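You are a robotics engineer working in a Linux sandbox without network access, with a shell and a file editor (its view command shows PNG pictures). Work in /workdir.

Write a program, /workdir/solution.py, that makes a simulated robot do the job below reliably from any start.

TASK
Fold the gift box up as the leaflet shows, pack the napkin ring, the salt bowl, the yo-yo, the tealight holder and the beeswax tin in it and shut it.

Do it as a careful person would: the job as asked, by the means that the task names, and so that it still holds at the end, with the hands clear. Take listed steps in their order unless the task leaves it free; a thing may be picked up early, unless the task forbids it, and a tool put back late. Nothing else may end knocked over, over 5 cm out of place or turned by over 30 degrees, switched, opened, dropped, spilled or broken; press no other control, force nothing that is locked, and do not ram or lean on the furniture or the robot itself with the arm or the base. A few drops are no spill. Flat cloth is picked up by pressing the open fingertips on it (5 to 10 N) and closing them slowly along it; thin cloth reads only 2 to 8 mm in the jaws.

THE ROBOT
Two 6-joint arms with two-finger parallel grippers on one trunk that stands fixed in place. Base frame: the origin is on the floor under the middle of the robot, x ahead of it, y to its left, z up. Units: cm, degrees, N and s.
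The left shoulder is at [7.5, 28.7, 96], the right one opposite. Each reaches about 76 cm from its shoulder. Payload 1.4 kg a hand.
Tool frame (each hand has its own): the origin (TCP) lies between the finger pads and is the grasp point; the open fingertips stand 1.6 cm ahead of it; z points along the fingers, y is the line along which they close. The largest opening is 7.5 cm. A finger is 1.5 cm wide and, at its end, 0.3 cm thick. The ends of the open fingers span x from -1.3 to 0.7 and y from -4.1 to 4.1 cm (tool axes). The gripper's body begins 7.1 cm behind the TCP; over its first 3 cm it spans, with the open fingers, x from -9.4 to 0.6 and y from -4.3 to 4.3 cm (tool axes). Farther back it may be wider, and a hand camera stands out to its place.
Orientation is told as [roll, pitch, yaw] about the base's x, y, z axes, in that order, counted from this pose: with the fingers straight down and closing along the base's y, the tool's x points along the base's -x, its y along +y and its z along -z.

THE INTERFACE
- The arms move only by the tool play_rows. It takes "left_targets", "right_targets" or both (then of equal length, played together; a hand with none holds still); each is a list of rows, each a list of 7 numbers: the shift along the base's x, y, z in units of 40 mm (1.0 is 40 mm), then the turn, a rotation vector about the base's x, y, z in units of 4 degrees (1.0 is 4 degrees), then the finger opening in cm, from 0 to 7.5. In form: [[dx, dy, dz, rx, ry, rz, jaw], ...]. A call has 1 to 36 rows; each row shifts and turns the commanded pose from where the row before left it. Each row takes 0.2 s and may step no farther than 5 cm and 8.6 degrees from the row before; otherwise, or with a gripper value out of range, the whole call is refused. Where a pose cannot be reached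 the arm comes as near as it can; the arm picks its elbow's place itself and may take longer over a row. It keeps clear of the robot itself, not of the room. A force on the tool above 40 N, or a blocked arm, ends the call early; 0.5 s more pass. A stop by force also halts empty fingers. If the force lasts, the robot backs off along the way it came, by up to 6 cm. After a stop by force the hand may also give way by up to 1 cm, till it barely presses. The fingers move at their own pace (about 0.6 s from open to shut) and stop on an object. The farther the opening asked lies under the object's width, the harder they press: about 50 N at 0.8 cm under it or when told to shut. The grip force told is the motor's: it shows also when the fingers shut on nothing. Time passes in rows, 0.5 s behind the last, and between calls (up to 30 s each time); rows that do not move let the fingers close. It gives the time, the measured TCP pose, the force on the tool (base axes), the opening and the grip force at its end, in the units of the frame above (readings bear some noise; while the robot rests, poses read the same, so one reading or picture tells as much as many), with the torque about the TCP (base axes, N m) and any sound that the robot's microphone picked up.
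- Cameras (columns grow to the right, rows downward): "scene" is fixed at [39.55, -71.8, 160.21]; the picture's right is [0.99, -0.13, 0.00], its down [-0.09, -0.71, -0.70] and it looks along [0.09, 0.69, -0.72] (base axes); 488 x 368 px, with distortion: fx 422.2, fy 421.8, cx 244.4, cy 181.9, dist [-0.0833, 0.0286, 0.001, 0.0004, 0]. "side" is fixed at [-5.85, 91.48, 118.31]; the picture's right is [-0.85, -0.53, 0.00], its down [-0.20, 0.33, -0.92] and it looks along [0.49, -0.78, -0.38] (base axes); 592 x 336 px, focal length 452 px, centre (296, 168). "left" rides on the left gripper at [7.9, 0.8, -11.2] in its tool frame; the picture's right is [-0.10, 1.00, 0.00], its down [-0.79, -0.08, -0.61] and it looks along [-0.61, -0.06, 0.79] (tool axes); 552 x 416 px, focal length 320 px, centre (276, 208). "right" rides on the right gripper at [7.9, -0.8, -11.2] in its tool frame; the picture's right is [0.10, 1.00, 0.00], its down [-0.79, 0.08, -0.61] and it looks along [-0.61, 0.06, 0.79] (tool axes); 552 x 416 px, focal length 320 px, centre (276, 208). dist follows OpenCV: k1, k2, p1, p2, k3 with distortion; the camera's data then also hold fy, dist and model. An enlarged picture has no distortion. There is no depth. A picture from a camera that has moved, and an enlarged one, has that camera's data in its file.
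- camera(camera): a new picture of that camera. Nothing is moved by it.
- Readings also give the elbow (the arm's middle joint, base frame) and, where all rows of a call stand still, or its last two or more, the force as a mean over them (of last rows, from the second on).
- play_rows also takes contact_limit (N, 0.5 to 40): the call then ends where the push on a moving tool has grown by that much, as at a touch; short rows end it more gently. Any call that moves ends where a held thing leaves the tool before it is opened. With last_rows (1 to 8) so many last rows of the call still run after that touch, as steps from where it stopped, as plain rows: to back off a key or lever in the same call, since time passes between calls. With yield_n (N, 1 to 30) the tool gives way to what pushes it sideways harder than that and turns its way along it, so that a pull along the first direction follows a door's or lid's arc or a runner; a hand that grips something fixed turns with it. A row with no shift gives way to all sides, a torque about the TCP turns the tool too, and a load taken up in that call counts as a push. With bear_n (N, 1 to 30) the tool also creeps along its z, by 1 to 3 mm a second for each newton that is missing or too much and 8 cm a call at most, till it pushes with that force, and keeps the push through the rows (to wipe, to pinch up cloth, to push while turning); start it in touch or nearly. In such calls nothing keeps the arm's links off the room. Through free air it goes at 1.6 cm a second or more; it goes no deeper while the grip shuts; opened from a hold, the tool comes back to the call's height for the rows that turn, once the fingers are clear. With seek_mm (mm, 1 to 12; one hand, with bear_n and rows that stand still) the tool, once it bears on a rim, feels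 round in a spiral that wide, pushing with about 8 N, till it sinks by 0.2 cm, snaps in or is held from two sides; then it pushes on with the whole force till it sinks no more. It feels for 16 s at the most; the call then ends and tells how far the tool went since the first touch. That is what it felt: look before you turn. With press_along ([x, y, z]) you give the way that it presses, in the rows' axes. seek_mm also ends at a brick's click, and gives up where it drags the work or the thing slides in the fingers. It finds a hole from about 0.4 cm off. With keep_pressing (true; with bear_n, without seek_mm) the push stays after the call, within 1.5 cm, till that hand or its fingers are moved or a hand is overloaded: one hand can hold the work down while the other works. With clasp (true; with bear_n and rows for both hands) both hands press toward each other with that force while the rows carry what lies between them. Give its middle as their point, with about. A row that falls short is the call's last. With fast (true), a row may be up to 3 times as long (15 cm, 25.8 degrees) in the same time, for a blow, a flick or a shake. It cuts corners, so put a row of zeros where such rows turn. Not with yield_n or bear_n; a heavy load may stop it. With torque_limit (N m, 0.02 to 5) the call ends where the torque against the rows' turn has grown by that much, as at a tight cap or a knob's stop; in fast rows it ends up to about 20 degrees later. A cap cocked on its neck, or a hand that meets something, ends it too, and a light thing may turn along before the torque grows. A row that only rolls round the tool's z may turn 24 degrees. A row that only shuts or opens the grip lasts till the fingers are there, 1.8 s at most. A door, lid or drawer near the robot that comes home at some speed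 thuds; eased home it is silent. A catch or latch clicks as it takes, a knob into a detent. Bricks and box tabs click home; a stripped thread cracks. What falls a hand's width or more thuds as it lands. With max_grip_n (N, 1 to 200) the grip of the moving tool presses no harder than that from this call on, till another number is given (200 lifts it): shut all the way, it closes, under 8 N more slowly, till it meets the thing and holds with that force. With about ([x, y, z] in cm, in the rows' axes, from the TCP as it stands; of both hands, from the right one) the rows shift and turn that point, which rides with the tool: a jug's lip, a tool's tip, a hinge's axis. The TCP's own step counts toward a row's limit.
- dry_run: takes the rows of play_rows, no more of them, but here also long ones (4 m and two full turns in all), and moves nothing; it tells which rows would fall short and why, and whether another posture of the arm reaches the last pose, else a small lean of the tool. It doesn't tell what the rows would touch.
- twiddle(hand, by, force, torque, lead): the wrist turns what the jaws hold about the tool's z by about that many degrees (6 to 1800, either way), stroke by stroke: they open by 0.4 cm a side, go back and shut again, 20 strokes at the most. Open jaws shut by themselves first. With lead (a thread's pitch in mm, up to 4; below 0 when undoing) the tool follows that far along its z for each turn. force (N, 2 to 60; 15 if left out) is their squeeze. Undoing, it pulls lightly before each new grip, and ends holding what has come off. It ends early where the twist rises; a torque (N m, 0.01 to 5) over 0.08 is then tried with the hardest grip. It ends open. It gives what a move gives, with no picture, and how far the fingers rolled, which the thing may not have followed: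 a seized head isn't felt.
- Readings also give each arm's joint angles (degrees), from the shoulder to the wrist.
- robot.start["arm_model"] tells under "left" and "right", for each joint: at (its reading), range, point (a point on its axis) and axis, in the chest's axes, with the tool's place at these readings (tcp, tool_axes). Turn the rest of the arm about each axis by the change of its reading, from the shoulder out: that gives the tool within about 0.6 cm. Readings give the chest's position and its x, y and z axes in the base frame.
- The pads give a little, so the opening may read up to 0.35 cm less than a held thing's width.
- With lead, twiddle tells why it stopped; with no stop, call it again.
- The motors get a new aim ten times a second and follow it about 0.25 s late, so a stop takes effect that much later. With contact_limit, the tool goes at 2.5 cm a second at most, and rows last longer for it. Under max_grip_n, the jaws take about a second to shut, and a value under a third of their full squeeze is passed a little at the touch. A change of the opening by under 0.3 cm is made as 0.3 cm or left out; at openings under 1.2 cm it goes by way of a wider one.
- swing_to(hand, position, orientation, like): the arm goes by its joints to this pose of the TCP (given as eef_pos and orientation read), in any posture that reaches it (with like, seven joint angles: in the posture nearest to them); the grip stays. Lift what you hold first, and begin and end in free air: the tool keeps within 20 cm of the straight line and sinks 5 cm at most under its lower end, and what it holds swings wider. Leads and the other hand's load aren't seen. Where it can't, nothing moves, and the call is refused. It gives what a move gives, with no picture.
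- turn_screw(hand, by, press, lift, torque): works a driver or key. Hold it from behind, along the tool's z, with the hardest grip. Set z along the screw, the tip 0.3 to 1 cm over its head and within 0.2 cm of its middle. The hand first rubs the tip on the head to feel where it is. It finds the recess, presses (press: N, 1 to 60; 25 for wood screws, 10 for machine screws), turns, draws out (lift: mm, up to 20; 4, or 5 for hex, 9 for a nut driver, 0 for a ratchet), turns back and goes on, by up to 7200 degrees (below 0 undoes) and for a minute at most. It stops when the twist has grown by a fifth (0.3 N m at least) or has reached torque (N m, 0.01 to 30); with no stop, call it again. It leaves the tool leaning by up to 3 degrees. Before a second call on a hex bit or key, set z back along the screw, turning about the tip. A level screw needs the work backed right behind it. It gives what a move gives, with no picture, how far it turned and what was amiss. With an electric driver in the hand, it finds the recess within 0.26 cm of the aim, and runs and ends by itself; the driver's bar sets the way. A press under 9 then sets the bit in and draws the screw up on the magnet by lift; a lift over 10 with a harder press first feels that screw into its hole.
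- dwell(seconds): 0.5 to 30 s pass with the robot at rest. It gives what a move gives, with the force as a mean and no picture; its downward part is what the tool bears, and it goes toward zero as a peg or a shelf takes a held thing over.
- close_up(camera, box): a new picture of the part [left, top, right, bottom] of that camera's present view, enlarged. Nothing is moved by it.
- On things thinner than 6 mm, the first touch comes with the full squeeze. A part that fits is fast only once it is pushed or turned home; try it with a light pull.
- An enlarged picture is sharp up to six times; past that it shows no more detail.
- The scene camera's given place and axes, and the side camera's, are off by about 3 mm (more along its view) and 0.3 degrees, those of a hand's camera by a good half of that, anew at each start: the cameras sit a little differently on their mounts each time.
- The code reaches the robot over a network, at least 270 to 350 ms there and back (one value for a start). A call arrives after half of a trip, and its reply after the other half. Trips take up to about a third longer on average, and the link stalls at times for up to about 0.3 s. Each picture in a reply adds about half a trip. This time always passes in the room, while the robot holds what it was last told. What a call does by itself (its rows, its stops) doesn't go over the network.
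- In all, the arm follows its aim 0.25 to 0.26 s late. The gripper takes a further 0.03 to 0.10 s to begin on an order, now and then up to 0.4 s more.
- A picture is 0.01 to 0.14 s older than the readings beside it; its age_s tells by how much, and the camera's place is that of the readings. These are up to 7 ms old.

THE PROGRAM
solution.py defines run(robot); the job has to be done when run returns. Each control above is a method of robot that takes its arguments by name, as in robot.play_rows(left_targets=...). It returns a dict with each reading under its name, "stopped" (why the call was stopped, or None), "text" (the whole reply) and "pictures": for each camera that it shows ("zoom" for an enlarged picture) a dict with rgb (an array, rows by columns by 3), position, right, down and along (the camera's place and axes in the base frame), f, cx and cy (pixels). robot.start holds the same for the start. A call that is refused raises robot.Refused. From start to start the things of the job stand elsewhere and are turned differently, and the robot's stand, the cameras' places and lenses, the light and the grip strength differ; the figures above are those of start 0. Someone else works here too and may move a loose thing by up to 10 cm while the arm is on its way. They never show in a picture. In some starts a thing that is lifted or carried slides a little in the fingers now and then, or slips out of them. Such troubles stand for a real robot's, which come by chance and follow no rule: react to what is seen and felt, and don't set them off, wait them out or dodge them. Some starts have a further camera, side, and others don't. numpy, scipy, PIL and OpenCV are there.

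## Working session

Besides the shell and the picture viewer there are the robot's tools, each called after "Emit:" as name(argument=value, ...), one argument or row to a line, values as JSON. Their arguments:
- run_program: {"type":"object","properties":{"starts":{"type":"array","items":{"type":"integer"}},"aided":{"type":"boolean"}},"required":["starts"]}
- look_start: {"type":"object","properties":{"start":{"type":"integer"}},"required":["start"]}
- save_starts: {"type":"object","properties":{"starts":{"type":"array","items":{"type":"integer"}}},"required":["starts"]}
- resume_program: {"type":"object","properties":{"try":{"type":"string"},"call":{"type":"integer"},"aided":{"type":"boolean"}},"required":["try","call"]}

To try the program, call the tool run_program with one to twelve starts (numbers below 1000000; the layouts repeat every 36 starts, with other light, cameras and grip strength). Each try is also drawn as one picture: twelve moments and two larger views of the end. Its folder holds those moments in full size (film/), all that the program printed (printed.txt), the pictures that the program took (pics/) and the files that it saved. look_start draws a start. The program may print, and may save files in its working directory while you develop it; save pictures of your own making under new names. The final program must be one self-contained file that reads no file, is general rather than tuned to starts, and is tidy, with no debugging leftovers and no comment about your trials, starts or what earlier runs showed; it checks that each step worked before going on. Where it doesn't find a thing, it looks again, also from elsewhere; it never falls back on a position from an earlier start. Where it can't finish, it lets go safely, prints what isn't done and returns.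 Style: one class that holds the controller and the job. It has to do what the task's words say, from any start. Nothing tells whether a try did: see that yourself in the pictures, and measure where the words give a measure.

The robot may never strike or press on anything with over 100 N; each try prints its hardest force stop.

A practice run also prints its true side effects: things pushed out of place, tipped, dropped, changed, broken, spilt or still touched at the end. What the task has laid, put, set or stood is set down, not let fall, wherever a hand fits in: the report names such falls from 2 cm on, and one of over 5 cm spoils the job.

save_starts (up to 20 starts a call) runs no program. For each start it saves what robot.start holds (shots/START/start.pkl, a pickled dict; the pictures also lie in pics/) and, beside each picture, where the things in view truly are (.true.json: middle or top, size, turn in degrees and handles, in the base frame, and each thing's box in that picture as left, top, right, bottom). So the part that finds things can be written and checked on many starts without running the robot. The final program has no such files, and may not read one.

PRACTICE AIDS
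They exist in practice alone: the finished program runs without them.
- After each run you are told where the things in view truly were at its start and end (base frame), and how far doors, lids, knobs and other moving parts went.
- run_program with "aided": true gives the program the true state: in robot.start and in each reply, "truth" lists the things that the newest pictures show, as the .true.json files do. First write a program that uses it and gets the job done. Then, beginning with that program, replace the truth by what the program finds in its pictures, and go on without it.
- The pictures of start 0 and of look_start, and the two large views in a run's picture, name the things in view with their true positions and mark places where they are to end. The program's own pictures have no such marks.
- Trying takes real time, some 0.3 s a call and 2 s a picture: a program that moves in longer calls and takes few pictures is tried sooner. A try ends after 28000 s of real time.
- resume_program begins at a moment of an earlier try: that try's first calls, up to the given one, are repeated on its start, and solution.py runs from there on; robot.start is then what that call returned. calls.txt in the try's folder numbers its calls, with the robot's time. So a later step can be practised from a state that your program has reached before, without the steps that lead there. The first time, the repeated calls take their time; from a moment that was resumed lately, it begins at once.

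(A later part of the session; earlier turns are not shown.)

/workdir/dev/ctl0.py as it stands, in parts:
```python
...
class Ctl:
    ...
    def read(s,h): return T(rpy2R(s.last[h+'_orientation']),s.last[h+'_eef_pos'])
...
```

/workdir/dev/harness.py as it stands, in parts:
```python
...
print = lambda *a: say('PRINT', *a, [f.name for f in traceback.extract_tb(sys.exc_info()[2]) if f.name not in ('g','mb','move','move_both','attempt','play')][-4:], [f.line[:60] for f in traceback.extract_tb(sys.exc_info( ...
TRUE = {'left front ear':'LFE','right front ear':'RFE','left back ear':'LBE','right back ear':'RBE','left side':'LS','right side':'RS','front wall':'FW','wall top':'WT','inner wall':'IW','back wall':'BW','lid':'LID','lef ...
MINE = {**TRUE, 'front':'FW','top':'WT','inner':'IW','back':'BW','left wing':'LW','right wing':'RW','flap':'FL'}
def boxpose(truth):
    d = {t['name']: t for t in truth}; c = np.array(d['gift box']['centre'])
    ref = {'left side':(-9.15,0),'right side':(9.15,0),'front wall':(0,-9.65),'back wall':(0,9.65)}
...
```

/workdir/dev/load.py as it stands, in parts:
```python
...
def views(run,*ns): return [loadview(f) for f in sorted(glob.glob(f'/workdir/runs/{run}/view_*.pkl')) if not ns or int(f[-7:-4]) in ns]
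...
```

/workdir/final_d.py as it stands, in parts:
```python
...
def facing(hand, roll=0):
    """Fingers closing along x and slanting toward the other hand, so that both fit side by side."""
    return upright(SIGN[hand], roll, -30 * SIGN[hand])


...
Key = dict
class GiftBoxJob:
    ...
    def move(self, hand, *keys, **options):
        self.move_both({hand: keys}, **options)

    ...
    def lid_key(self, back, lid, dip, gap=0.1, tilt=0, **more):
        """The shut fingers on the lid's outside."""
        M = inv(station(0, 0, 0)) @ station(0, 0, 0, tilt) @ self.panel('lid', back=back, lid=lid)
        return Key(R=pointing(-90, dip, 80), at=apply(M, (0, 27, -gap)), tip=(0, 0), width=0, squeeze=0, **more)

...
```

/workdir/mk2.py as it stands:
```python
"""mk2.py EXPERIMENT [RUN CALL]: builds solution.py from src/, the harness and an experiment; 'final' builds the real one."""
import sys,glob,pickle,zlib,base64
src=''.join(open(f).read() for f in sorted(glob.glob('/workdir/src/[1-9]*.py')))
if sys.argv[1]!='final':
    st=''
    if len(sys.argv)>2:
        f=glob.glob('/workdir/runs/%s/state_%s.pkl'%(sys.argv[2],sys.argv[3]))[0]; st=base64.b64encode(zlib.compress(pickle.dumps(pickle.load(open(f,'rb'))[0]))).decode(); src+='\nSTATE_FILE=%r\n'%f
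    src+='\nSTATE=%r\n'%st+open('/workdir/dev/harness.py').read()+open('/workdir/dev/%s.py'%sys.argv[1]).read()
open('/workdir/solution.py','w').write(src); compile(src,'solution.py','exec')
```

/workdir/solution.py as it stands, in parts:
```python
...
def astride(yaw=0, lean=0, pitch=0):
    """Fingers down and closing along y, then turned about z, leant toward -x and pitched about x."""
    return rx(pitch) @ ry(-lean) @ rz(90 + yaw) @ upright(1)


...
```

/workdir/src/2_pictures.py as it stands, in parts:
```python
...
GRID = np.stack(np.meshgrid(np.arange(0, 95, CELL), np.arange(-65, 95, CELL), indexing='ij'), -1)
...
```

```bash
cd /workdir && python3 -m pyflakes solution.py 2>&1 | head; python3 -c "import ast,sys;ast.parse(open('solution.py').read())"; grep -n "open(\|pickle\|truth\|DEBUG\|print(" solution.py; awk 'length>120' solution.py | wc -l; cp solution.py final_e.py; rm -rf src_e; cp -r src src_e; cat lg.sh; ls runs/135_start6022; sed -n 1,213p src/5_gifts.py
```

```text
python3.13: No module named pyflakes
2085:                print(f'Trouble in {title}: {trouble}')
2096:            print('Not done: ' + ', '.join(step[0] for step in undone))
2098:            print('The box is folded, packed and shut.')
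6
#!/bin/bash
# lg.sh [regex] [lines]: logs of all starts of the last run
cd /workdir; n=$(ls runs | tail -1 | cut -c1-3); for d in runs/${R:-$n}_*${S}; do echo "## $d $(tail -1 $d/calls.txt | cut -c1-30)"; grep -E "${1:-.}" $d/log.txt | cut -c1-${W:-200} | tail -${2:-60}; done; date +%H:%M
calls.txt
film
film.png
log.txt
pics
printed.txt
solution.py
state_109.pkl
state_182.pkl
state_275.pkl
state_294.pkl
state_313.pkl
state_327.pkl
state_340.pkl
state_360.pkl
state_374.pkl
state_407.pkl
state_427.pkl
state_467.pkl
state_491.pkl
state_506.pkl
state_515.pkl
state_637.pkl
state_660.pkl
state_78.pkl
view_002.pkl
view_004.pkl
view_006.pkl
view_008.pkl
view_013.pkl
view_016.pkl
view_019.pkl
view_022.pkl
view_025.pkl
view_028.pkl
view_031.pkl
view_034.pkl
view_037.pkl
view_040.pkl
view_043.pkl
view_048.pkl
view_051.pkl
view_054.pkl
view_057.pkl
view_060.pkl
view_063.pkl
view_066.pkl
view_069.pkl
view_072.pkl
view_075.pkl
view_078.pkl
view_082.pkl
view_085.pkl
view_088.pkl
view_091.pkl
view_094.pkl
view_098.pkl
view_103.pkl
view_106.pkl
view_109.pkl
view_114.pkl
view_118.pkl
view_123.pkl
view_132.pkl
view_136.pkl
view_141.pkl
view_150.pkl
view_154.pkl
view_159.pkl
view_168.pkl
view_172.pkl
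view_177.pkl
view_192.pkl
view_201.pkl
view_210.pkl
view_219.pkl
view_228.pkl
view_237.pkl
view_246.pkl
view_255.pkl
view_265.pkl
view_275.pkl
view_282.pkl
view_294.pkl
view_301.pkl
view_313.pkl
view_327.pkl
view_340.pkl
view_347.pkl
view_360.pkl
view_374.pkl
view_379.pkl
view_407.pkl
view_410.pkl
view_418.pkl
view_427.pkl
view_432.pkl
view_440.pkl
view_449.pkl
view_458.pkl
view_467.pkl
view_473.pkl
view_482.pkl
view_491.pkl
view_497.pkl
view_506.pkl
view_519.pkl
view_523.pkl
view_528.pkl
view_537.pkl
view_541.pkl
view_546.pkl
view_557.pkl
view_560.pkl
view_564.pkl
view_568.pkl
view_573.pkl
view_582.pkl
view_586.pkl
view_591.pkl
view_600.pkl
view_604.pkl
view_609.pkl
view_618.pkl
view_623.pkl
view_628.pkl
view_637.pkl
view_641.pkl
view_651.pkl
view_660.pkl
    # ----------------------------------------------------------------------- handling the gifts

    def room(self, hand, poses, width, points):
        """How much room the arm has at each of these tool poses; below 0 it doesn't fit."""
        q, margin = joints(hand, poses)
        room = np.minimum(margin, self.motor_angles(hand, poses)[1] - 1) / 5
        fits = np.flatnonzero(room > 0)
        for part in np.array_split(fits, len(fits) // 100 + 1) if len(fits) else []:
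            body, table, things, _ = self.clearance(hand, q[part], width, points).T
            room[part] = np.min([room[part], body - 1, 10 * table - 2, 3 * things], 0)
        return np.minimum(room, 2.5)

    def plan_grasp(self, hand, name, spots):
        """The best way to take a gift to one of the spots: tool axes, grip height, skew and spot; or None.

        A square gift may be taken a little askew: the jaws turn it as they close.
        """
        place, gift = self.gifts.pop(name), GIFTS[name]
        points = self.obstacles()
        self.gifts[name] = place
        sides = (range(0, 360, 90), (0, -14, 14)) if 'square' in gift else (range(0, 360, 15), [0])
        azimuth, skew, dip, lean = np.array(list(itertools.product(*sides, range(40, 116, 5), (0, -12, 12)))).T
        R, height = pointing(azimuth, dip, 180) @ rx(lean), 0.6 + abs(lean) / 20
        grips, places = pose(R, np.outer(height, (0, 0, 1)) - TIP * R[:, :, 2]), place @ pose(rz(skew))
        room = np.minimum(self.room(hand, places @ grips, 7.5, points),
                          self.room(hand, places @ pose(R, (0, 0, 4) - (5 + TIP) * R[:, :, 2]), 7.5, points))
        cost = abs(dip - 78) / 40 + abs(lean) / 10 + abs(skew) / 7
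        best, choice = -np.inf, None
        for i in sorted(np.flatnonzero(room > 0), key=lambda i: cost[i] - room[i])[:150]:
            if room[i] - cost[i] <= best:
                break
            there = np.minimum(self.room(hand, spots @ grips[i], gift['width'] + 0.6, points), room[i])
            wrist = abs(joints(hand, spots @ grips[i])[0] - joints(hand, places[i] @ grips[i])[0])[:, 5]
            merit = np.where((there > 0) & (wrist < 120), there - cost[i] - wrist / 300, -np.inf)
            for j in np.argsort(-merit)[:3]:
                if merit[j] > best:
                    path = np.r_[self.carry_path(hand, places[i], spots[j]), [spots[j] @ pose(p=(0, 0, 7))]]
                    if self.room(hand, path @ grips[i], gift['width'], points).min() > 0:
                        best, choice = merit[j], (R[i], height[i], skew[i], spots[j])
        return choice

    def check_gift(self, view, name):
        """Tells from a close view whether the gift still stands where it was taken to be."""
        was = self.gifts[name]
        near = [xy for xy, looks in spot_things(view, self.known_pixels(view))
                if norm(xy - was[:2, 3]) < 3.5 and unlikeness(looks, name) < 4.5]
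        if near:
            self.gifts[name] = self.locate(view, name, near[0])
        elif name not in self.packed():
            self.topple(view['camera'], name)
            self.find_gifts()
        moved = inv(was) @ self.gifts[name]
        turn = (yaw_of(moved) + 45) % 90 - 45 if 'square' in GIFTS[name] else 0
        self.gifts[name] = was @ pose(rz(turn), moved[:3, 3])
        return norm(moved[:3, 3]) < 1.2 and abs(turn) < 10

    def topple(self, hand, name):
        """Pushes a gift over, coloured face up, if it has come to rest on its edge; tells whether it had."""
        self.move(hand, Key(width=0, squeeze=0))
        view = self.view_of(hand, apply(self.gifts[name], turned((5, 0))), distance=26)
        ignored, xy = self.known_pixels(view, set(self.gifts) - {name}), self.gifts[name][:2, 3]
        view['table'] = np.median(view['rgb'][norm(ground(view) - xy) < 8], 0)
        view['tan'] = 1.3 * view['table']
        (_, flat), (place, standing) = (fit_gift(view, ignored, name, xy, on_edge) for on_edge in (False, True))
        self.dropped.discard(name)
        if standing <= 1.08 * max(flat, 0) or norm(place[:2, 3] - xy) > 4:
            return False
        self.frame = place
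        face = apply(place @ pose(rx(90), (0, -1, 2.5)), turned((1.2, 0)))
        view = self.view_of(hand, face, place[:3, :3] @ (0, 1, -1), 30)
        g = 1 if sample(view['card'], pixels(view, apply(inv(view['pose']), face[None]))).mean() > 0.5 else -1
        way = max(([Key(R=pointing(azimuth, dip, 180), at=(0, g * y, z), speed=0.8)
                    for y, z in ((-4, 8), (-4, 3.8), (2, 3.8), (2, 8))]
                   for azimuth, dip in itertools.product(range(0, 360, 30), (90, 70, 50))),
                  key=lambda keys: min(self.ease(hand, keys), 2.5))
        self.travel(hand, way[0])
        self.move(hand, *way)
        self.gifts[name] = place @ pose(p=(0, 4 * g, 0))
        return True

    def lies_below(self, hand, name):
        """Tells from a last look between the open jaws whether the gift is there to be taken."""
        xy = self.gifts[name][:2, 3]
        off = self.locate(self.shot(hand), name, xy)[:2, 3] - xy
        return norm(off) < 2 and abs(off @ self.aim[hand]['pose'][:2, 1]) < 0.9

    def holds(self, hand, name):
        return abs(self.opening(hand) + 0.1 - GIFTS[name]['width']) < 0.55

    def transfer(self, hand, name, R, height, skew, spot):
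        """Takes a gift to the spot; tells whether it did."""
        width = GIFTS[name]['width']

        def get_ready():
            self.park(OTHER[hand])
            self.frame = self.gifts[name] @ pose(rz(skew))
            self.move(hand, Key(width=7.5, squeeze=0, tip=(0, 0)))
            return self.frame

        above = Key(R=R, at=(0, 0, 4) - 5 * R[:, 2])
        for looked_twice in (False, True):
            place = get_ready()
            if R[2, 2] < -sin(58):
                self.travel(hand, above)
                view = self.shot(hand)
            else:
                view = self.view_of(hand, apply(place, turned((5, 0))), distance=26)
            if not self.check_gift(view, name) or name in self.dropped and self.topple(hand, name):
                return False
            place = get_ready()
            self.travel(hand, above)
            self.move(hand, Key(R=R, at=(0, 0, 3.8)))
            if looked_twice or self.lies_below(hand, name):
                break
            self.move(hand, above)
        self.move(hand, Key(at=(0, 0, height), speed=0.6))
        self.carrier = hand
        self.move(hand, Key(width=width, squeeze=1.3, rows=3), hold=3, max_grip_n=25)
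        for here, there in ((place, spot), (spot, place)):
            if self.carry(hand, name, here, there, pose(R, (0, 0, height))):
                break
        held, self.carrier = self.holds(hand, name), None
        self.move(hand, Key(width=max(width, self.opening(hand)) + 0.7, squeeze=0, rows=3),
                  Key(rows=2), Key(by=(0, 0, 3), speed=1), Key(by=(0, 0, 4)))
        if not held:
            self.dropped.add(name)
        elif there is spot:
            self.gifts[name] = spot
        else:
            self.find_gifts()
        return held and there is spot

    def carry(self, hand, name, here, there, grip):
        """Carries a gift over and lowers it for as long as it is held; tells whether nothing stood in the way."""
        if self.holds(hand, name):
            path = inv(here) @ self.carry_path(hand, here, there) @ grip
            self.move(hand, Key(by=(0, 0, 2), speed=1), *[Key(R=M[:3, :3], at=M[:3, 3]) for M in path])
        if self.holds(hand, name):
            self.frame = there
            self.move(hand, Key(at=grip[:3, 3] + (0, 0, 1.2), speed=1), Key(at=grip[:3, 3], speed=0.3))
        return self.place_of(hand)[2, 3] < self.aim[hand]['pose'][2, 3] + 1.6

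    def carry_path(self, hand, here, there):
        """Poses that swing a gift round the shoulder between two places, over the gifts and the walls."""
        (x0, y0, z0), (x1, y1, z1) = here[:3, 3] - SHOULDER[hand], there[:3, 3] - SHOULDER[hand]
        sweep = atan2(y1, x1) - atan2(y0, x0)
        twist = sweep + (yaw_of(there @ inv(here)) - sweep + 180) % 360 - 180
        t = np.linspace(0, 1, int(max(np.hypot(x1 - x0, y1 - y0) / 1.7, abs(twist) / 5.5)) + 2)
        out = np.linspace((np.hypot(x0, y0), 0, z0 + 5.5), (np.hypot(x1, y1), 0, z1 + 5.5), len(t))
        at = apply(pose(rz(atan2(y0, x0) + t * sweep), SHOULDER[hand]), out)
        if self.folds:
            at[:, 2] += np.interp(abs(apply(inv(self.box), at)[:, :2]).max(1), (15, 19), (3.6, 0))
        return pose(rz(t * twist) @ here[:3, :3], at)

    def parking(self, needed, movers):
        """Spots on the bare table, clear of the needed points, that leave room for all these gifts.

        The roomiest come first.
        """
        cells = GRID.reshape(-1, 2)
        spare = np.min([2 * (CELL * ndimage.distance_transform_edt(self.bare).ravel() - 4.2),
                        cKDTree(self.backdrop[:, :2]).query(cells)[0] - 7, needed.query(cells)[0] - 5.5,
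                        (15.5 - abs(norm(cells - SHOULDER['right'][:2]) - 41.5)) / 2, -cells[:, 1],
                        *[norm(cells - self.gifts[name][:2, 3]) - 8.3 for name in set(self.gifts) - set(movers)]], 0)
        corners = (48, -12) + np.r_[[(0, 0)], turned((99, 0))[:, :2]]
        for slack, corner in itertools.product(np.arange(0, 2, 0.3), corners):
            free, spots = cells[spare > -slack], []
            while len(free):
                spots.append(free[np.argmin(norm((free - corner) * (0.6, 1)))])
                free = free[norm(free - spots[-1]) > 8.3 - slack]
            if len(spots) >= len(movers):
                yield from spots

    def is_bare(self, hand, spot):
        """Tells from a close look whether a spot of the table is still free."""
        self.park(OTHER[hand])
        self.move(hand, Key(width=0, squeeze=0))
        view = self.view_of(hand, apply(spot, turned((6, 0))), distance=30)
        things, shown = from_above(view, not_table(view) * ~self.known_pixels(view, self.gifts), 1.4)
        return np.sum((things * shown)[norm(GRID - spot[:2, 3]) < 3.6]) * CELL**2 < 1.5

    def make_room(self):
        """Sets aside the gifts that lie where the box is to pass, or too far off to pack.

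        What only the left hand can reach, it sets down within reach of the right one.
        """
        needed = {'right': cKDTree(self.workspace()[:, :2]), 'left': cKDTree(box_points(self.box, self.folds)[:, :2])}

        def in_the_way(name):
            xy = self.gifts[name][:2, 3]
            return needed['right'].query(xy)[0] < 4.5 or not 24 < norm(xy - SHOULDER['right'][:2]) < 59

        def choices():
            movers = [name for name in self.gifts if in_the_way(name) and ('right', name) not in moved]
            for hand, name in itertools.product(HANDS[::-1], movers):
                others = np.array([place[:2, 3] for other, place in self.gifts.items() if other != name])
                spots = self.parking(needed[hand], movers if hand == 'right' else [name])
                spots = (xy for xy in spots if norm(others - xy).min() > 6.4)
                for x, y in itertools.islice(spots, 0 if (hand, name) in moved else 6):
                    choice = self.plan_grasp(hand, name, on_table(x, y, np.arange(0, 360, 15)))
                    if choice:
                        yield hand, name, *choice

        moved, doubted = set(), set()
        for _ in range(16):
            choice = next(choices(), None)
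            if not choice:
                return
            if choice[:2] not in doubted and not self.is_bare(choice[0], choice[-1]):
                doubted.add(choice[:2])
                self.find_gifts()
            elif self.transfer(*choice):
                moved.add(choice[:2])
```

```bash
cd /workdir && awk 'length>120 {print FILENAME": "FNR": "length}' solution.py; for s in 6022:550 6040:524; do d=runs/135_start${s%%:*}; c=${s##*:}; echo "## $d"; grep -nE "^\[?($((c-8))|$((c-7))|$((c-6))|$((c-5))|$((c-4))|$((c-3))|$((c-2))|$((c-1))|$c|$((c+1))|$((c+2)))[] :]" $d/log.txt | cut -c1-260; done; head -5 runs/135_start6022/log.txt | cut -c1-200
```

```text
solution.py: 556: 121
solution.py: 612: 121
solution.py: 1680: 121
solution.py: 1757: 121
solution.py: 1958: 124
solution.py: 1963: 123
## runs/135_start6022
## runs/135_start6040
cal 22 0.7 err-0.3,-0.2,-0.3 edge 31.5
== finding the blank call 78 t 176 cpu 11
gifts napk:-0.4,-0.3 teal:-0.4,-0.3,1 salt:-0.6,-0.2 yo-y:-0.5,-0.2 bees:-0.2,-0.7 depth 73.0
== finding the gifts call 109 t 251 cpu 15
 bare 114 [ 56.5 -13.5] True
```

```bash
cd /workdir && cat src/8_job.py src/9_run.py; grep -n "def pack" -A75 src/6_tray.py src/7_lid.py | cut -d- -f3- | head -130
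```

```text
    # ----------------------------------------------------------------------------------- the job

    def steps(self):
        """The steps in the leaflet's order: what is done, how often it may be tried, and the call."""
        yield 'finding the blank', 3, self.calibrate
        yield 'finding the gifts', 3, self.survey
        yield 'making room', 4, self.make_room
        yield 'raising the sides', 5, self.raise_sides
        for g, flank in FLANK.items():
            yield f'creasing the {flank} side', 3, self.crease_side, g
        for (g, flank), (e, end) in itertools.product(reversed(FLANK.items()), END.items()):
            yield f'folding the {flank} {end} ear', 3, self.fold_ear, g, e
        yield 'folding the front wall', 6, self.fold_front
        yield 'folding the back wall', 3, self.fold_back
        for g, flank in FLANK.items():
            yield f'folding the {flank} wing', 3, self.fold_wing, g
        yield 'folding the flap', 3, self.fold_flap
        yield 'creasing the lid', 3, self.crease_lid
        yield 'packing the gifts', 4, self.pack
        yield 'shutting the lid', 4, self.shut

    def attempt(self, title, tries, step, *arguments):
        """Carries a step out; where it fails, frees the hands and begins again. Tells whether it worked."""
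        for _ in range(tries):
            try:
                step(*arguments)
                return True
            except (RuntimeError, self.robot.Refused) as trouble:
                print(f'Trouble in {title}: {trouble}')
                self.free_hands()
                if self.folds and not self.tray_held:
                    with contextlib.suppress(RuntimeError, self.robot.Refused):
                        self.park('right')
                        self.look('left')
        return False

    def work(self):
        undone = list(itertools.dropwhile(lambda step: self.attempt(*step), self.steps()))
        if undone:
            print('Not done: ' + ', '.join(step[0] for step in undone))
        else:
            print('The box is folded, packed and shut.')


def run(robot):
    GiftBoxJob(robot).work()
src/7_lid.py:144:    def pack(self):
        """Sets the gifts on the tray's floor, and looks after each whether they all lie where they should."""
        tries = dict.fromkeys(GIFTS, 0)
        for _ in range(18):
            self.find_inside(self.packed())
            if len(self.gifts) < len(GIFTS):
                self.find_gifts()
            way = next(self.ways_to_pack(sorted(GIFTS, key=lambda name: tries[name] // 3)), None)
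            if way:
                tries[way[1]] += 1
                self.transfer(*way)
            elif len(self.packed()) == len(GIFTS):
                return
            else:
                self.find_gifts()
                raise RuntimeError('a gift is out of reach')
        raise RuntimeError('the gifts keep slipping')

    def ways_to_pack(self, names):
        """Ways to take a gift that isn't in place to a free place: the middle for the ring, else a corner."""
        for hand, name in itertools.product(HANDS[::-1], names):
            places = [(0, 0.25)] if name == 'napkin ring' else list(itertools.product((-4.6, 4.6), (4.6, -4.1)))
            if abs(places - self.in_box(name)).max(1).min() < 1.4:
                continue
            for x, y in places:
                if all(norm(self.in_box(other) - (x, y)) > 4.3 for other in set(self.packed()) - {name}):
                    turns = np.arange(0, 360, 90 if 'square' in GIFTS[name] else 15)
                    choice = self.plan_grasp(hand, name, self.box @ pose(rz(turns), (x, y, THICKNESS)))
                    if choice:
                        yield hand, name, *choice

    @staticmethod
    def tuck_key(y, z, inward=0, upward=0):
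        return Key(R=pointing(85, 55, 270), at=(0, y, z), push=(0, inward, upward), tip=(0, 0), width=0,
                   squeeze=0, speed=0.5)

    def swing_lid(self):
        """Pushes the lid over until its wings have entered the tray, which the right hand backs."""
        back, lid = self.folds['back'], self.folds['lid']
        way = [(45, 12, 25), (58, 18, 35), (72, 22, 45), (85, 28, 45), (90, 40, 45), (90, 50, 45), (90, 60, 45)]
        way = [(max(b, back), max(l, lid), dip if lid < 25 else 45) for b, l, dip in way] + [(90, 70, 45)]
        self.travel('right', self.tuck_key(-15, 5))
        self.move('right', self.tuck_key(-13, 2.5), self.tuck_key(-10.3, 2.5))
        self.move('left', Key(width=0, squeeze=0))
        self.travel('left', self.lid_key(back, lid, way[0][2], 2.5))
        self.move('left', *[self.lid_key(*at, speed=1) for at in way], hold=15)
        self.move('right', self.tuck_key(-13, 2.5), self.tuck_key(-15, 5))
        self.folds.update(back=90, lid=68)

    def leave_lid(self):
        """Takes the left hand back along the lid's arc, so that a lid that isn't home can follow it."""
        self.move('left', Key(push=(0, 0, 0)),
                  *[self.lid_key(90, lid, 45, 2) for lid in np.arange(min(self.folds['lid'], 85), 14, -10)])
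        self.park('left')
        self.look_among('right', [dict(back=88, lid=92, flap=88), dict(back=88, lid=75, flap=70),
                                  *[dict(back=45, lid=lid, flap=62) for lid in (20, 38, 56)]], (0.5, 0.2, -1))

    def tuck_flap(self):
        """Presses the flap in behind the front wall with one hand while the other brings the lid down."""
        _, y, z = apply(self.panel('flap'), (0, 36.97, 0))
        self.travel('right', self.tuck_key(y - 2.5, z - 0.8))
        way = ((70, 0, y, z - 0.9), (70, 0, -9.3, z - 1.2, 2), (70, 0, -7.6, 7, 4, 1), (74, 2, -7.5, 6, 4, 2),
               (77, 5, -7.6, 5.6, 4, 4), (80, 8, -8, 6, 3, 5), (82, 8, -8.7, 6.3, 3, 5))
        self.move_both({'left': [self.lid_key(90, at[0], 45, push=(0, 0, -at[1]), rows=4) for at in way],
                        'right': [self.tuck_key(*at[2:]) for at in way]}, hold=2)
        self.move('right', Key(push=(0, 0, 0), by=(0, -1, 0.5), rows=4), Key(by=(0, -6, 2)))
        self.move('left', self.lid_key(90, 89, 45, speed=0.3, push=(0, 0, -5)), hold=20)
        self.folds.update(back=88, lid=92, flap=88)

    def shut(self):
        """Swings the lid over, tucks the flap in and presses the lid home."""
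        self.park('left')
        self.move('right', Key(width=0, squeeze=0))
        self.look('right', {'back': (25, 90), 'lid': (0, 70)}, toward=(0.5, 0, -1))
        astray = norm(offset(inv(station(*self.last_station())) @ self.box) / (3, 3, 1, 1, 1, 8)) > 1
        if astray and self.folds['back'] + self.folds['lid'] < 115:
```

```bash
cd /workdir && grep -n "550\|55[0-9] " runs/135_start6022/log.txt | head; echo; sed -n '/== creasing the lid/,/== packing/p' runs/135_start6022/log.txt | cut -c1-220 | head -60; echo ======; sed -n '/== creasing the lid/,/== packing/p' runs/135_start6040/log.txt | cut -c1-220 | head -50; sed -n '556p;612p;1680p;1757p;1958p;1963p' solution.py
```

```text
89:== folding the left wing call 467 t 1552 cpu 60
109: carry 550 teal False up1.70 F [-0.6, -0.4, 7.0] w 5.38
110: carry 552 teal True up-0.07 F [-2.5, -0.8, 1.0] w 5.38

== creasing the lid call 515 t 1737 cpu 71
 look 519 r 0.80!LS 0.98 (40.4,0.4,15) err-0.5,-0.1,-0.2 LS=88/90
 packed 519 True
 below 528 napk True dip75 off0.1 lat0.0
 carry 532 napk True up-0.07 F [0.0, -0.4, -0.6] w 4.35
transfer right napkin ring 0.6 0 w4.3F1 w4.3F4 w4.3F1
 look 537 r 0.99 (40.8,0.3,16) err-0.1,-0.2,0.1 
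 packed 537 True napk(-0.5,0.3)
 below 546 teal True dip80 off0.1 lat0.1
 carry 550 teal False up1.70 F [-0.6, -0.4, 7.0] w 5.38
 carry 552 teal True up-0.07 F [-2.5, -0.8, 1.0] w 5.38
transfer right tealight holder 0.6 0 w6.0F1 w0.0F2 w0.0F1
 look 564 r 0.99 (40.5,0.5,16) err-0.3,-0.0,0.0 
 packed 564 True napk(-0.8,0.2)
 below 573 teal True dip80 off0.1 lat-0.1
 carry 577 teal True up-0.13 F [-0.5, 0.2, 0.1] w 5.38
transfer right tealight holder 0.6 0 w5.4F2 w5.4F1 w5.4F1
 look 582 r 1.00 (40.8,0.3,16) err-0.1,-0.2,0.1 
 packed 582 True napk(-0.5,0.7) teal(-5.0,4.7)
 below 591 salt True dip80 off0.0 lat0.0
 carry 595 salt True up-0.06 F [-0.4, -0.5, -0.4] w 5.12
transfer right salt bowl 0.6 0 w5.1F2 w5.1F4 w5.1F1
 look 600 r 0.99 (40.7,0.3,16) err-0.1,-0.2,-0.0 
 packed 600 True napk(-0.7,0.5) teal(-5.0,4.8) salt(-4.2,-3.7)
 below 609 yo-y True dip65 off0.1 lat0.1
 carry 613 yo-y True up-0.08 F [-0.3, -0.5, -0.2] w 5.06
transfer right yo-yo 0.6 0 w5.1F1 w5.1F1 w5.1F1
 look 618 r 1.00 (40.6,0.4,16) err-0.2,-0.1,0.4 
 packed 618 True napk(-0.3,0.3) teal(-4.8,4.8) salt(-4.3,-3.7) yo-y(4.5,4.5)
 below 628 bees True dip65 off0.1 lat0.1
 carry 632 bees True up0.09 F [-0.5, -1.3, 1.9] w 4.83
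transfer right beeswax tin 0.6 0 w4.8F1 w4.8F5 w4.8F2
 look 637 r 1.00 (40.6,0.3,16) err-0.2,-0.2,-0.0 
 packed 637 True napk(-0.2,0.2) teal(-5.0,4.7) salt(-4.2,-3.8) yo-y(4.5,4.7) bees(4.3,-3.8)
gifts napk:-0.2,-0.4 teal:-0.4,-0.2,-0 salt:-0.3,-0.1 yo-y:-0.4,-0.2 bees:-0.4,-0.4 depth 73.0
== packing the gifts call 637 t 2035 cpu 86
======
== creasing the lid call 489 t 1662 cpu 66
 look 493 r 1.00 (40.7,0.4,16) err-0.7,1.0,1.4 
 packed 493 True
 below 502 napk True dip80 off0.1 lat0.1
 carry 506 napk True up0.66 F [0.7, 0.2, 6.0] w 4.4
transfer right napkin ring 0.6 0 w4.5F1 w4.5F2 w4.4F6
 look 511 r 0.99 (40.8,0.2,15) err-0.7,0.8,1.1 
 packed 511 True napk(0.0,0.2)
 below 520 teal True dip80 off0.0 lat0.0
 carry 524 teal False up1.64 F [-1.0, -1.0, 7.4] w 5.38
 carry 526 teal True up-0.13 F [1.2, 0.6, 2.2] w 5.38
transfer right tealight holder 0.6 0 w5.4F3 w6.1F5 w0.0F6
 look 535 r 1.00 (40.6,0.3,15) err-0.8,0.9,1.2 
 packed 535 True napk(0.2,0.2)
 below 544 teal True dip80 off0.0 lat0.0
 carry 548 teal True up-0.16 F [0.8, 0.1, -1.1] w 5.36
transfer right tealight holder 0.6 0 w5.4F1 w5.4F4 w5.4F1
 look 553 r 1.00 (40.7,0.2,15) err-0.8,0.7,1.1 
 packed 553 True napk(0.0,0.2) teal(-4.8,4.8)
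 below 562 salt True dip65 off0.1 lat0.1
 carry 566 salt True up-0.09 F [1.0, 0.6, 0.1] w 5.18
transfer right salt bowl 0.6 0 w5.2F1 w5.2F2 w5.2F1
 look 571 r 1.00 (40.8,0.2,15) err-0.7,0.7,1.4 
 packed 571 True napk(0.2,0.5) teal(-4.8,4.8) salt(-4.2,-4.2)
 below 580 yo-y True dip65 off0.2 lat0.2
 carry 584 yo-y True up-0.10 F [-0.1, 0.5, 0.5] w 5.1
transfer right yo-yo 0.6 0 w5.1F2 w5.1F2 w5.1F1
 look 589 r 0.99 (40.8,0.2,16) err-0.8,0.7,1.3 
 packed 589 True napk(-0.0,0.3) teal(-4.7,4.8) salt(-4.0,-4.0) yo-y(5.0,4.8)
 below 598 bees True dip75 off0.1 lat-0.1
 carry 602 bees True up-0.17 F [0.9, 0.3, -0.4] w 4.83
transfer right beeswax tin 0.6 0 w4.8F2 w4.8F2 w4.8F1
 look 607 r 1.00 (40.8,0.2,15) err-0.7,0.7,1.1 
 packed 607 True napk(0.0,0.3) teal(-4.8,4.8) salt(-4.2,-4.2) yo-y(5.0,4.8) bees(4.8,-4.2)
gifts napk:-0.8,0.5 teal:-1.0,0.6,0 salt:-0.7,0.5 yo-y:-0.9,0.7 bees:-0.9,0.6 depth 74.5
== packing the gifts call 607 t 1956 cpu 81
    """The place on the table, and the one of these turns, at which the box's plan best matches the card in the views."""
            found.append((GRID[i, j], np.r_[-np.diff(colour), colour[1], area, (things | green)[around & shown].mean()]))
        self.move(hand, Key(R=facing(hand, 6 * g), at=(9.25 * g, along, 1)), Key(width=0, rows=3), hold=4, max_grip_n=40)
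        self.move('right', Key(R=astride(0, 5, -5), tip=(0.6, 1), width=1.3, squeeze=0, rows=4), Key(width=7.5, rows=20),
        way = ((55 - tilt, 0, 25, tilt), (44, 2, 25, 11), (54, 8, 30, 0), (63, 16, 40, 0), (72, 28, 45, 0), (80, 38, 45, 0))
        self.move('left', self.lid_key(72, 28, 45), self.lid_key(58, 22, 40), self.lid_key(40, 15, 25), Key(by=(0, 3, -1)))
```

```bash
cd /workdir && python3 - <<'E'
import glob,re
def rep(old,new):
    n=0
    for f in glob.glob('src/*.py'):
        s=open(f).read()
        if old in s:
            open(f,'w').write(s.replace(old,new)); n+=1
    print(n,old[:50])
rep('"""The place on the table, and the one of these turns, at which the box\'s plan best matches the card in the views."""',
    '"""The place on the table, and which of these turns, where the box\'s plan best matches the card in the views."""')
rep("""            found.append((GRID[i, j], np.r_[-np.diff(colour), colour[1], area, (things | green)[around & shown].mean()]))""",
    """            found.append((GRID[i, j],
                          np.r_[-np.diff(colour), colour[1], area, (things | green)[around & shown].mean()]))""")
rep("""        self.move(hand, Key(R=facing(hand, 6 * g), at=(9.25 * g, along, 1)), Key(width=0, rows=3), hold=4, max_grip_n=40)""",
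    """        self.move(hand, Key(R=facing(hand, 6 * g), at=(9.25 * g, along, 1)), Key(width=0, rows=3), hold=4,
                  max_grip_n=40)""")
rep("""        way = ((55 - tilt, 0, 25, tilt), (44, 2, 25, 11), (54, 8, 30, 0), (63, 16, 40, 0), (72, 28, 45, 0), (80, 38, 45, 0))""",
    """        way = ((55 - tilt, 0, 25, tilt), (44, 2, 25, 11), (54, 8, 30, 0), (63, 16, 40, 0), (72, 28, 45, 0),
               (80, 38, 45, 0))""")
rep("""        self.move('left', self.lid_key(72, 28, 45), self.lid_key(58, 22, 40), self.lid_key(40, 15, 25), Key(by=(0, 3, -1)))""",
    """        self.move('left', self.lid_key(72, 28, 45), self.lid_key(58, 22, 40), self.lid_key(40, 15, 25),
                  Key(by=(0, 3, -1)))""")
E
grep -n -A1 "Key(R=astride(0, 5, -5), tip=(0.6, 1)" src/*.py
```

```text
1 """The place on the table, and the one of these tu
1             found.append((GRID[i, j], np.r_[-np.di
1         self.move(hand, Key(R=facing(hand, 6 * g),
1         way = ((55 - tilt, 0, 25, tilt), (44, 2, 2
1         self.move('left', self.lid_key(72, 28, 45)
src/6_tray.py:273:        self.move('right', Key(R=astride(0, 5, -5), tip=(0.6, 1), width=1.3, squeeze=0, rows=4), Key(width=7.5, rows=20),
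src/6_tray.py-274-                  *[Key(R=astride(yaw, lean, -5)) for yaw, lean in ((25, 18), (50, 32), (70, 39), (83, 38))],
```

```bash
cd /workdir && python3 - <<'E'
f='src/6_tray.py'
s=open(f).read()
s=s.replace("""squeeze=0, rows=4), Key(width=7.5, rows=20),
                  *[Key(R=astride(yaw""","""squeeze=0, rows=4),
                  Key(width=7.5, rows=20),
                  *[Key(R=astride(yaw""")
open(f,'w').write(s)
E
python3 mk2.py final && python3 - <<'E'
import ast
a=ast.dump(ast.parse(open('/workdir/solution.py').read())); b=ast.dump(ast.parse(open('/workdir/final_e.py').read()))
import difflib
print(len(a),len(b))
sm=[i for i,(x,y) in enumerate(zip(a,b)) if x!=y][:1]
print(a[sm[0]-40:sm[0]+120]); print(b[sm[0]-40:sm[0]+120])
src=open('/workdir/solution.py').read(); t=ast.parse(src)
import re
names=[n.name for n in ast.walk(t) if isinstance(n,ast.FunctionDef)]+[x.id for n in t.body if isinstance(n,ast.Assign) for tt in n.targets for x in ast.walk(tt) if isinstance(x,ast.Name)]
print('unused',[n for n in names if len(re.findall(r'\b'+n+r'\b',src))<2])
print([ (al.asname or al.name) for n in t.body if isinstance(n,(ast.Import,ast.ImportFrom)) for al in n.names if len(re.findall(r'\b'+(al.asname or al.name)+r'\b',src))<2])
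print('classes',[n.name for n in t.body if isinstance(n,ast.ClassDef)])
E
awk 'length>120' solution.py | wc -l; cp solution.py final_e.py; rm -rf src_e; cp -r src src_e
```

```text
543270 543275
tant(value="The place on the table, and which of these turns, where the box's plan best matches the card in the views.")), Assign(targets=[Name(id='plans', ctx=
tant(value="The place on the table, and the one of these turns, at which the box's plan best matches the card in the views.")), Assign(targets=[Name(id='plans',
unused ['run', '__init__']
[]
classes ['GiftBoxJob']
0
```

Emit:
run_program(
  starts=[7022,7025,7028,7031,7034,7037,7040,7043,7046,7049,7052,7055],
)

```text
start 7022: the program ran to its end; ended at 1922 s after 621 calls; force stops 0; side effects: none; picture: runs/136_start7022/film.png
truly, at the start (base frame, cm): gift box middle [37.4, 25.1, 74.1], turned 39.0 degrees; napkin ring middle [34.9, -2.9, 75.2], turned -60.0 degrees; gift box inside top [37.3, 25.2, 74.3], turned 39.0 degrees; salt bowl middle [31.3, -24.8, 75.2], turned -178.0 degrees; yo-yo middle [59.8, -5.6, 75.2], turned 168.0 degrees; tealight holder middle [50.6, -7.8, 75.2], turned 174.0 degrees; beeswax tin middle [51.3, -18.3, 75.0], turned 7.0 degrees; gift box left side middle [28.4, 17.7, 74.1], turned to 0.0 degrees (shut 90.0, open 0.0); gift box left front ear middle [36.2, 8.3, 74.1], turned to -0.0 degrees (shut 90.0, open 0.0); gift box front wall middle [45.1, 15.7, 74.1], turned to -0.0 degrees (shut 90.0, open 0.0); gift box left back ear middle [20.8, 27.1, 74.1], turned to 0.0 degrees (shut 90.0, open 0.0); gift box wall top middle [46.9, 13.5, 74.1], turned to -0.0 degrees (shut 90.0, open 0.0); gift box inner wall middle [48.6, 11.4, 74.1], turned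 to -0.0 degrees (shut 90.0, open 0.0); gift box back wall middle [29.8, 34.5, 74.1], turned to -0.0 degrees (shut 90.0, open 0.0); gift box right side middle [46.4, 32.4, 74.1], turned to 0.0 degrees (shut 90.0, open 0.0); gift box right front ear middle [54.2, 22.9, 74.1], turned to -0.0 degrees (shut 90.0, open 0.0)
truly, at the end (base frame, cm): gift box middle [40.4, -0.6, 74.1], turned 14.0 degrees; napkin ring middle [40.3, -0.6, 75.5], turned -75.0 degrees; gift box inside top [40.3, -0.4, 74.3], turned 14.0 degrees; salt bowl middle [36.9, -5.8, 75.5], turned -156.0 degrees; yo-yo middle [43.7, 4.9, 75.5], turned -178.0 degrees; tealight holder middle [34.6, 2.6, 75.5], turned -167.0 degrees; beeswax tin middle [45.7, -3.5, 75.3], turned 21.0 degrees; gift box left front ear middle [36.6, -11.1, 76.6], turned to 89.6 degrees (shut 90.0, open 0.0); gift box wall top middle [42.6, -9.7, 79.1], turned to 85.8 degrees (shut 90.0, open 0.0); gift box lid flap middle [42.4, -8.9, 77.2], turned to 87.4 degrees (shut 90.0, open 0.0); gift box left lid wing middle [32.0, -2.2, 77.2], turned to 96.2 degrees (shut 90.0, open 0.0); gift box front wall middle [42.7, -10.0, 76.6], turned to 89.4 degrees (shut 90.0, open 0.0); gift box inner wall middle [42.5, -9.3, 76.7], turned to 93.3 degrees (shut 90.0, open 0.0); gift box left side middle [31.5, -2.7, 76.6], turned to 90.7 degrees (shut 90.0, open 0.0); gift box lid middle [40.2, 0.1, 79.1], turned to 92.1 degrees (shut 90.0, open 0.0); gift box right front ear middle [48.6, -8.2, 76.6], turned to 89.6 degrees (shut 90.0, open 0.0)
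truly, parts that move: gift box left side turns from 90 (shut) to 0 (open) degrees: 0 at the start, 0 to 141 on the way, 90.7 at the end; gift box left front ear turns from 90 (shut) to 0 (open) degrees: -0 at the start, -13.4 to 150 on the way, 89.6 at the end; gift box front wall turns from 90 (shut) to 0 (open) degrees: -0 at the start, -0 to 90.6 on the way, 89.4 at the end; gift box left back ear turns from 90 (shut) to 0 (open) degrees: 0 at the start, -13.4 to 151.2 on the way, 89.5 at the end; gift box wall top turns from 90 (shut) to 0 (open) degrees: -0 at the start, -0 to 98.4 on the way, 85.8 at the end; gift box inner wall turns from 90 (shut) to 0 (open) degrees: -0 at the start, -0 to 109.9 on the way, 93.3 at the end; gift box back wall turns from 90 (shut) to 0 (open) degrees: -0 at the start, -0.7 to 90.3 on the way, 87.4 at the end; gift box right side turns from 90 (shut) to 0 (open) degrees: 0 at the start, 0 to 137.1 on the way, 89.6 at the end
The box is folded, packed and shut.

start 7025: the program ran to its end; ended at 2185 s after 694 calls; force stops 1, the hardest at 40 N; side effects: none; picture: runs/136_start7025/film.png
truly, at the start (base frame, cm): gift box middle [33.9, 17.3, 74.1], turned -4.0 degrees; napkin ring middle [33.8, -26.3, 75.2], turned 17.0 degrees; gift box inside top [33.9, 17.5, 74.3], turned -4.0 degrees; salt bowl middle [39.1, -16.7, 75.2], turned -177.0 degrees; yo-yo middle [44.6, -25.4, 75.2], turned 47.0 degrees; tealight holder middle [32.1, -35.1, 75.2], turned 168.0 degrees; beeswax tin middle [51.4, -9.4, 75.0], turned 116.0 degrees; gift box front wall middle [33.2, 5.2, 74.1], turned to -0.0 degrees (shut 90.0, open 0.0); gift box wall top middle [33.0, 2.4, 74.1], turned to -0.0 degrees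 (shut 90.0, open 0.0); gift box inner wall middle [32.8, -0.3, 74.1], turned to 0.0 degrees (shut 90.0, open 0.0); gift box left front ear middle [21.6, 5.8, 74.1], turned to -0.0 degrees (shut 90.0, open 0.0); gift box right front ear middle [44.7, 4.3, 74.1], turned to -0.0 degrees (shut 90.0, open 0.0); gift box left side middle [22.3, 18.0, 74.1], turned to 0.0 degrees (shut 90.0, open 0.0); gift box right side middle [45.5, 16.6, 74.1], turned to 0.0 degrees (shut 90.0, open 0.0); gift box back wall middle [34.6, 29.4, 74.1], turned to -0.0 degrees (shut 90.0, open 0.0); gift box left back ear middle [23.1, 30.0, 74.1], turned to 0.0 degrees (shut 90.0, open 0.0)
truly, at the end (base frame, cm): gift box middle [40.5, -0.2, 74.1], turned 14.0 degrees; napkin ring middle [40.3, -0.1, 75.5], turned 33.0 degrees; gift box inside top [40.5, 0.0, 74.3], turned 14.0 degrees; salt bowl middle [37.3, -5.3, 75.5], turned -163.0 degrees; yo-yo middle [43.9, 5.2, 75.5], turned 76.0 degrees; tealight holder middle [35.0, 2.9, 75.5], turned -167.0 degrees; beeswax tin middle [46.2, -3.3, 75.3], turned 131.0 degrees; gift box wall top middle [42.7, -9.3, 79.1], turned to 86.9 degrees (shut 90.0, open 0.0); gift box left lid wing middle [32.2, -1.8, 77.2], turned to 96.6 degrees (shut 90.0, open 0.0); gift box lid middle [40.4, 0.5, 79.1], turned to 92.3 degrees (shut 90.0, open 0.0); gift box lid flap middle [42.5, -8.5, 77.1], turned to 87.3 degrees (shut 90.0, open 0.0); gift box left side middle [31.7, -2.3, 76.6], turned to 90.4 degrees (shut 90.0, open 0.0); gift box inner wall middle [42.7, -8.9, 76.7], turned to 92.3 degrees (shut 90.0, open 0.0); gift box front wall middle [42.8, -9.6, 76.6], turned to 89.4 degrees (shut 90.0, open 0.0); gift box right front ear middle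 [48.8, -7.8, 76.6], turned to 89.6 degrees (shut 90.0, open 0.0); gift box left back ear middle [32.1, 7.4, 76.6], turned to 89.5 degrees (shut 90.0, open 0.0)
truly, parts that move: gift box front wall turns from 90 (shut) to 0 (open) degrees: -0 at the start, -0 to 90.6 on the way, 89.4 at the end; gift box wall top turns from 90 (shut) to 0 (open) degrees: -0 at the start, -0 to 98.3 on the way, 86.9 at the end; gift box inner wall turns from 90 (shut) to 0 (open) degrees: 0 at the start, 0 to 109.6 on the way, 92.3 at the end; gift box left front ear turns from 90 (shut) to 0 (open) degrees: -0 at the start, -13.9 to 148.6 on the way, 89.6 at the end; gift box right front ear turns from 90 (shut) to 0 (open) degrees: -0 at the start, -4.4 to 151.5 on the way, 89.6 at the end; gift box left side turns from 90 (shut) to 0 (open) degrees: 0 at the start, 0 to 141.2 on the way, 90.4 at the end; gift box right side turns from 90 (shut) to 0 (open) degrees: 0 at the start, 0 to 136.6 on the way, 89.6 at the end; gift box back wall turns from 90 (shut) to 0 (open) degrees: -0 at the start, -0.1 to 91.2 on the way, 87.5 at the end
The box is folded, packed and shut.

start 7028: the program ran to its end; ended at 2123 s after 685 calls; force stops 2, the hardest at 40 N; side effects: none; picture: runs/136_start7028/film.png
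truly, at the start (base frame, cm): gift box middle [32.2, 19.5, 74.1], turned -23.0 degrees; napkin ring middle [24.9, -5.5, 75.2], turned 85.0 degrees; gift box inside top [32.2, 19.7, 74.3], turned -23.0 degrees; salt bowl middle [46.3, -17.5, 75.2], turned 118.0 degrees; yo-yo middle [22.2, -25.1, 75.2], turned 98.0 degrees; tealight holder middle [30.7, -21.7, 75.2], turned 23.0 degrees; beeswax tin middle [40.8, -6.9, 75.0], turned 109.0 degrees; gift box front wall middle [27.4, 8.4, 74.1], turned to -0.0 degrees (shut 90.0, open 0.0); gift box wall top middle [26.3, 5.8, 74.1], turned to -0.0 degrees (shut 90.0, open 0.0); gift box right front ear middle [38.0, 3.7, 74.1], turned to -0.0 degrees (shut 90.0, open 0.0); gift box inner wall middle [25.2, 3.3, 74.1], turned to 0.0 degrees (shut 90.0, open 0.0); gift box right side middle [42.9, 15.0, 74.1], turned to 0.0 degrees (shut 90.0, open 0.0); gift box left front ear middle [16.7, 12.9, 74.1], turned to -0.0 degrees (shut 90.0, open 0.0); gift box left side middle [21.5, 24.1, 74.1], turned to 0.0 degrees (shut 90.0, open 0.0); gift box back wall middle [36.9, 30.7, 74.1], turned to -0.0 degrees (shut 90.0, open 0.0); gift box right back ear middle [47.6, 26.1, 74.1], turned to 0.0 degrees (shut 90.0, open 0.0)
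truly, at the end (base frame, cm): gift box middle [39.8, 0.5, 74.1], turned 14.0 degrees; napkin ring middle [39.9, 0.8, 75.5], turned 98.0 degrees; gift box inside top [39.8, 0.7, 74.3], turned 14.0 degrees; salt bowl middle [36.5, -4.4, 75.5], turned 131.0 degrees; yo-yo middle [43.1, 6.0, 75.5], turned 67.0 degrees; tealight holder middle [34.3, 3.7, 75.5], turned 104.0 degrees; beeswax tin middle [45.3, -2.3, 75.3], turned 108.0 degrees; gift box lid middle [39.6, 1.2, 79.1], turned to 92.5 degrees (shut 90.0, open 0.0); gift box left lid wing middle [31.5, -1.1, 77.1], turned to 97.8 degrees (shut 90.0, open 0.0); gift box left side middle [30.9, -1.6, 76.6], turned to 90.2 degrees (shut 90.0, open 0.0); gift box wall top middle [42.0, -8.6, 79.1], turned to 85.9 degrees (shut 90.0, open 0.0); gift box left front ear middle [36.0, -10.0, 76.6], turned to 89.6 degrees (shut 90.0, open 0.0); gift box lid flap middle [41.8, -7.8, 77.0], turned to 87.1 degrees (shut 90.0, open 0.0); gift box inner wall middle [41.9, -8.2, 76.7], turned to 93.2 degrees (shut 90.0, open 0.0); gift box front wall middle [42.1, -8.9, 76.6], turned to 89.4 degrees (shut 90.0, open 0.0); gift box left back ear middle [31.4, 8.1, 76.6], turned to 89.4 degrees (shut 90.0, open 0.0)
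truly, parts that move: gift box front wall turns from 90 (shut) to 0 (open) degrees: -0 at the start, -0 to 90.7 on the way, 89.4 at the end; gift box wall top turns from 90 (shut) to 0 (open) degrees: -0 at the start, -0 to 98.4 on the way, 85.9 at the end; gift box right front ear turns from 90 (shut) to 0 (open) degrees: -0 at the start, -9.1 to 154.8 on the way, 89.6 at the end; gift box inner wall turns from 90 (shut) to 0 (open) degrees: 0 at the start, 0 to 110.3 on the way, 93.2 at the end; gift box right side turns from 90 (shut) to 0 (open) degrees: 0 at the start, 0 to 138.8 on the way, 89.6 at the end; gift box left front ear turns from 90 (shut) to 0 (open) degrees: -0 at the start, -14.9 to 148.2 on the way, 89.6 at the end; gift box left side turns from 90 (shut) to 0 (open) degrees: 0 at the start, 0 to 141.7 on the way, 90.2 at the end; gift box back wall turns from 90 (shut) to 0 (open) degrees: -0 at the start, -0.1 to 91.4 on the way, 87.5 at the end
Trouble in folding the front wall: stopped in row 4 (left hand): the force on the tool passed its limit at 40 N (the readings are from after the stop)
Trouble in folding the left wing: left hand out of reach
The box is folded, packed and shut.

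start 7031: the program ran to its end; ended at 2080 s after 662 calls; force stops 1, the hardest at 40 N; side effects: none; picture: runs/136_start7031/film.png
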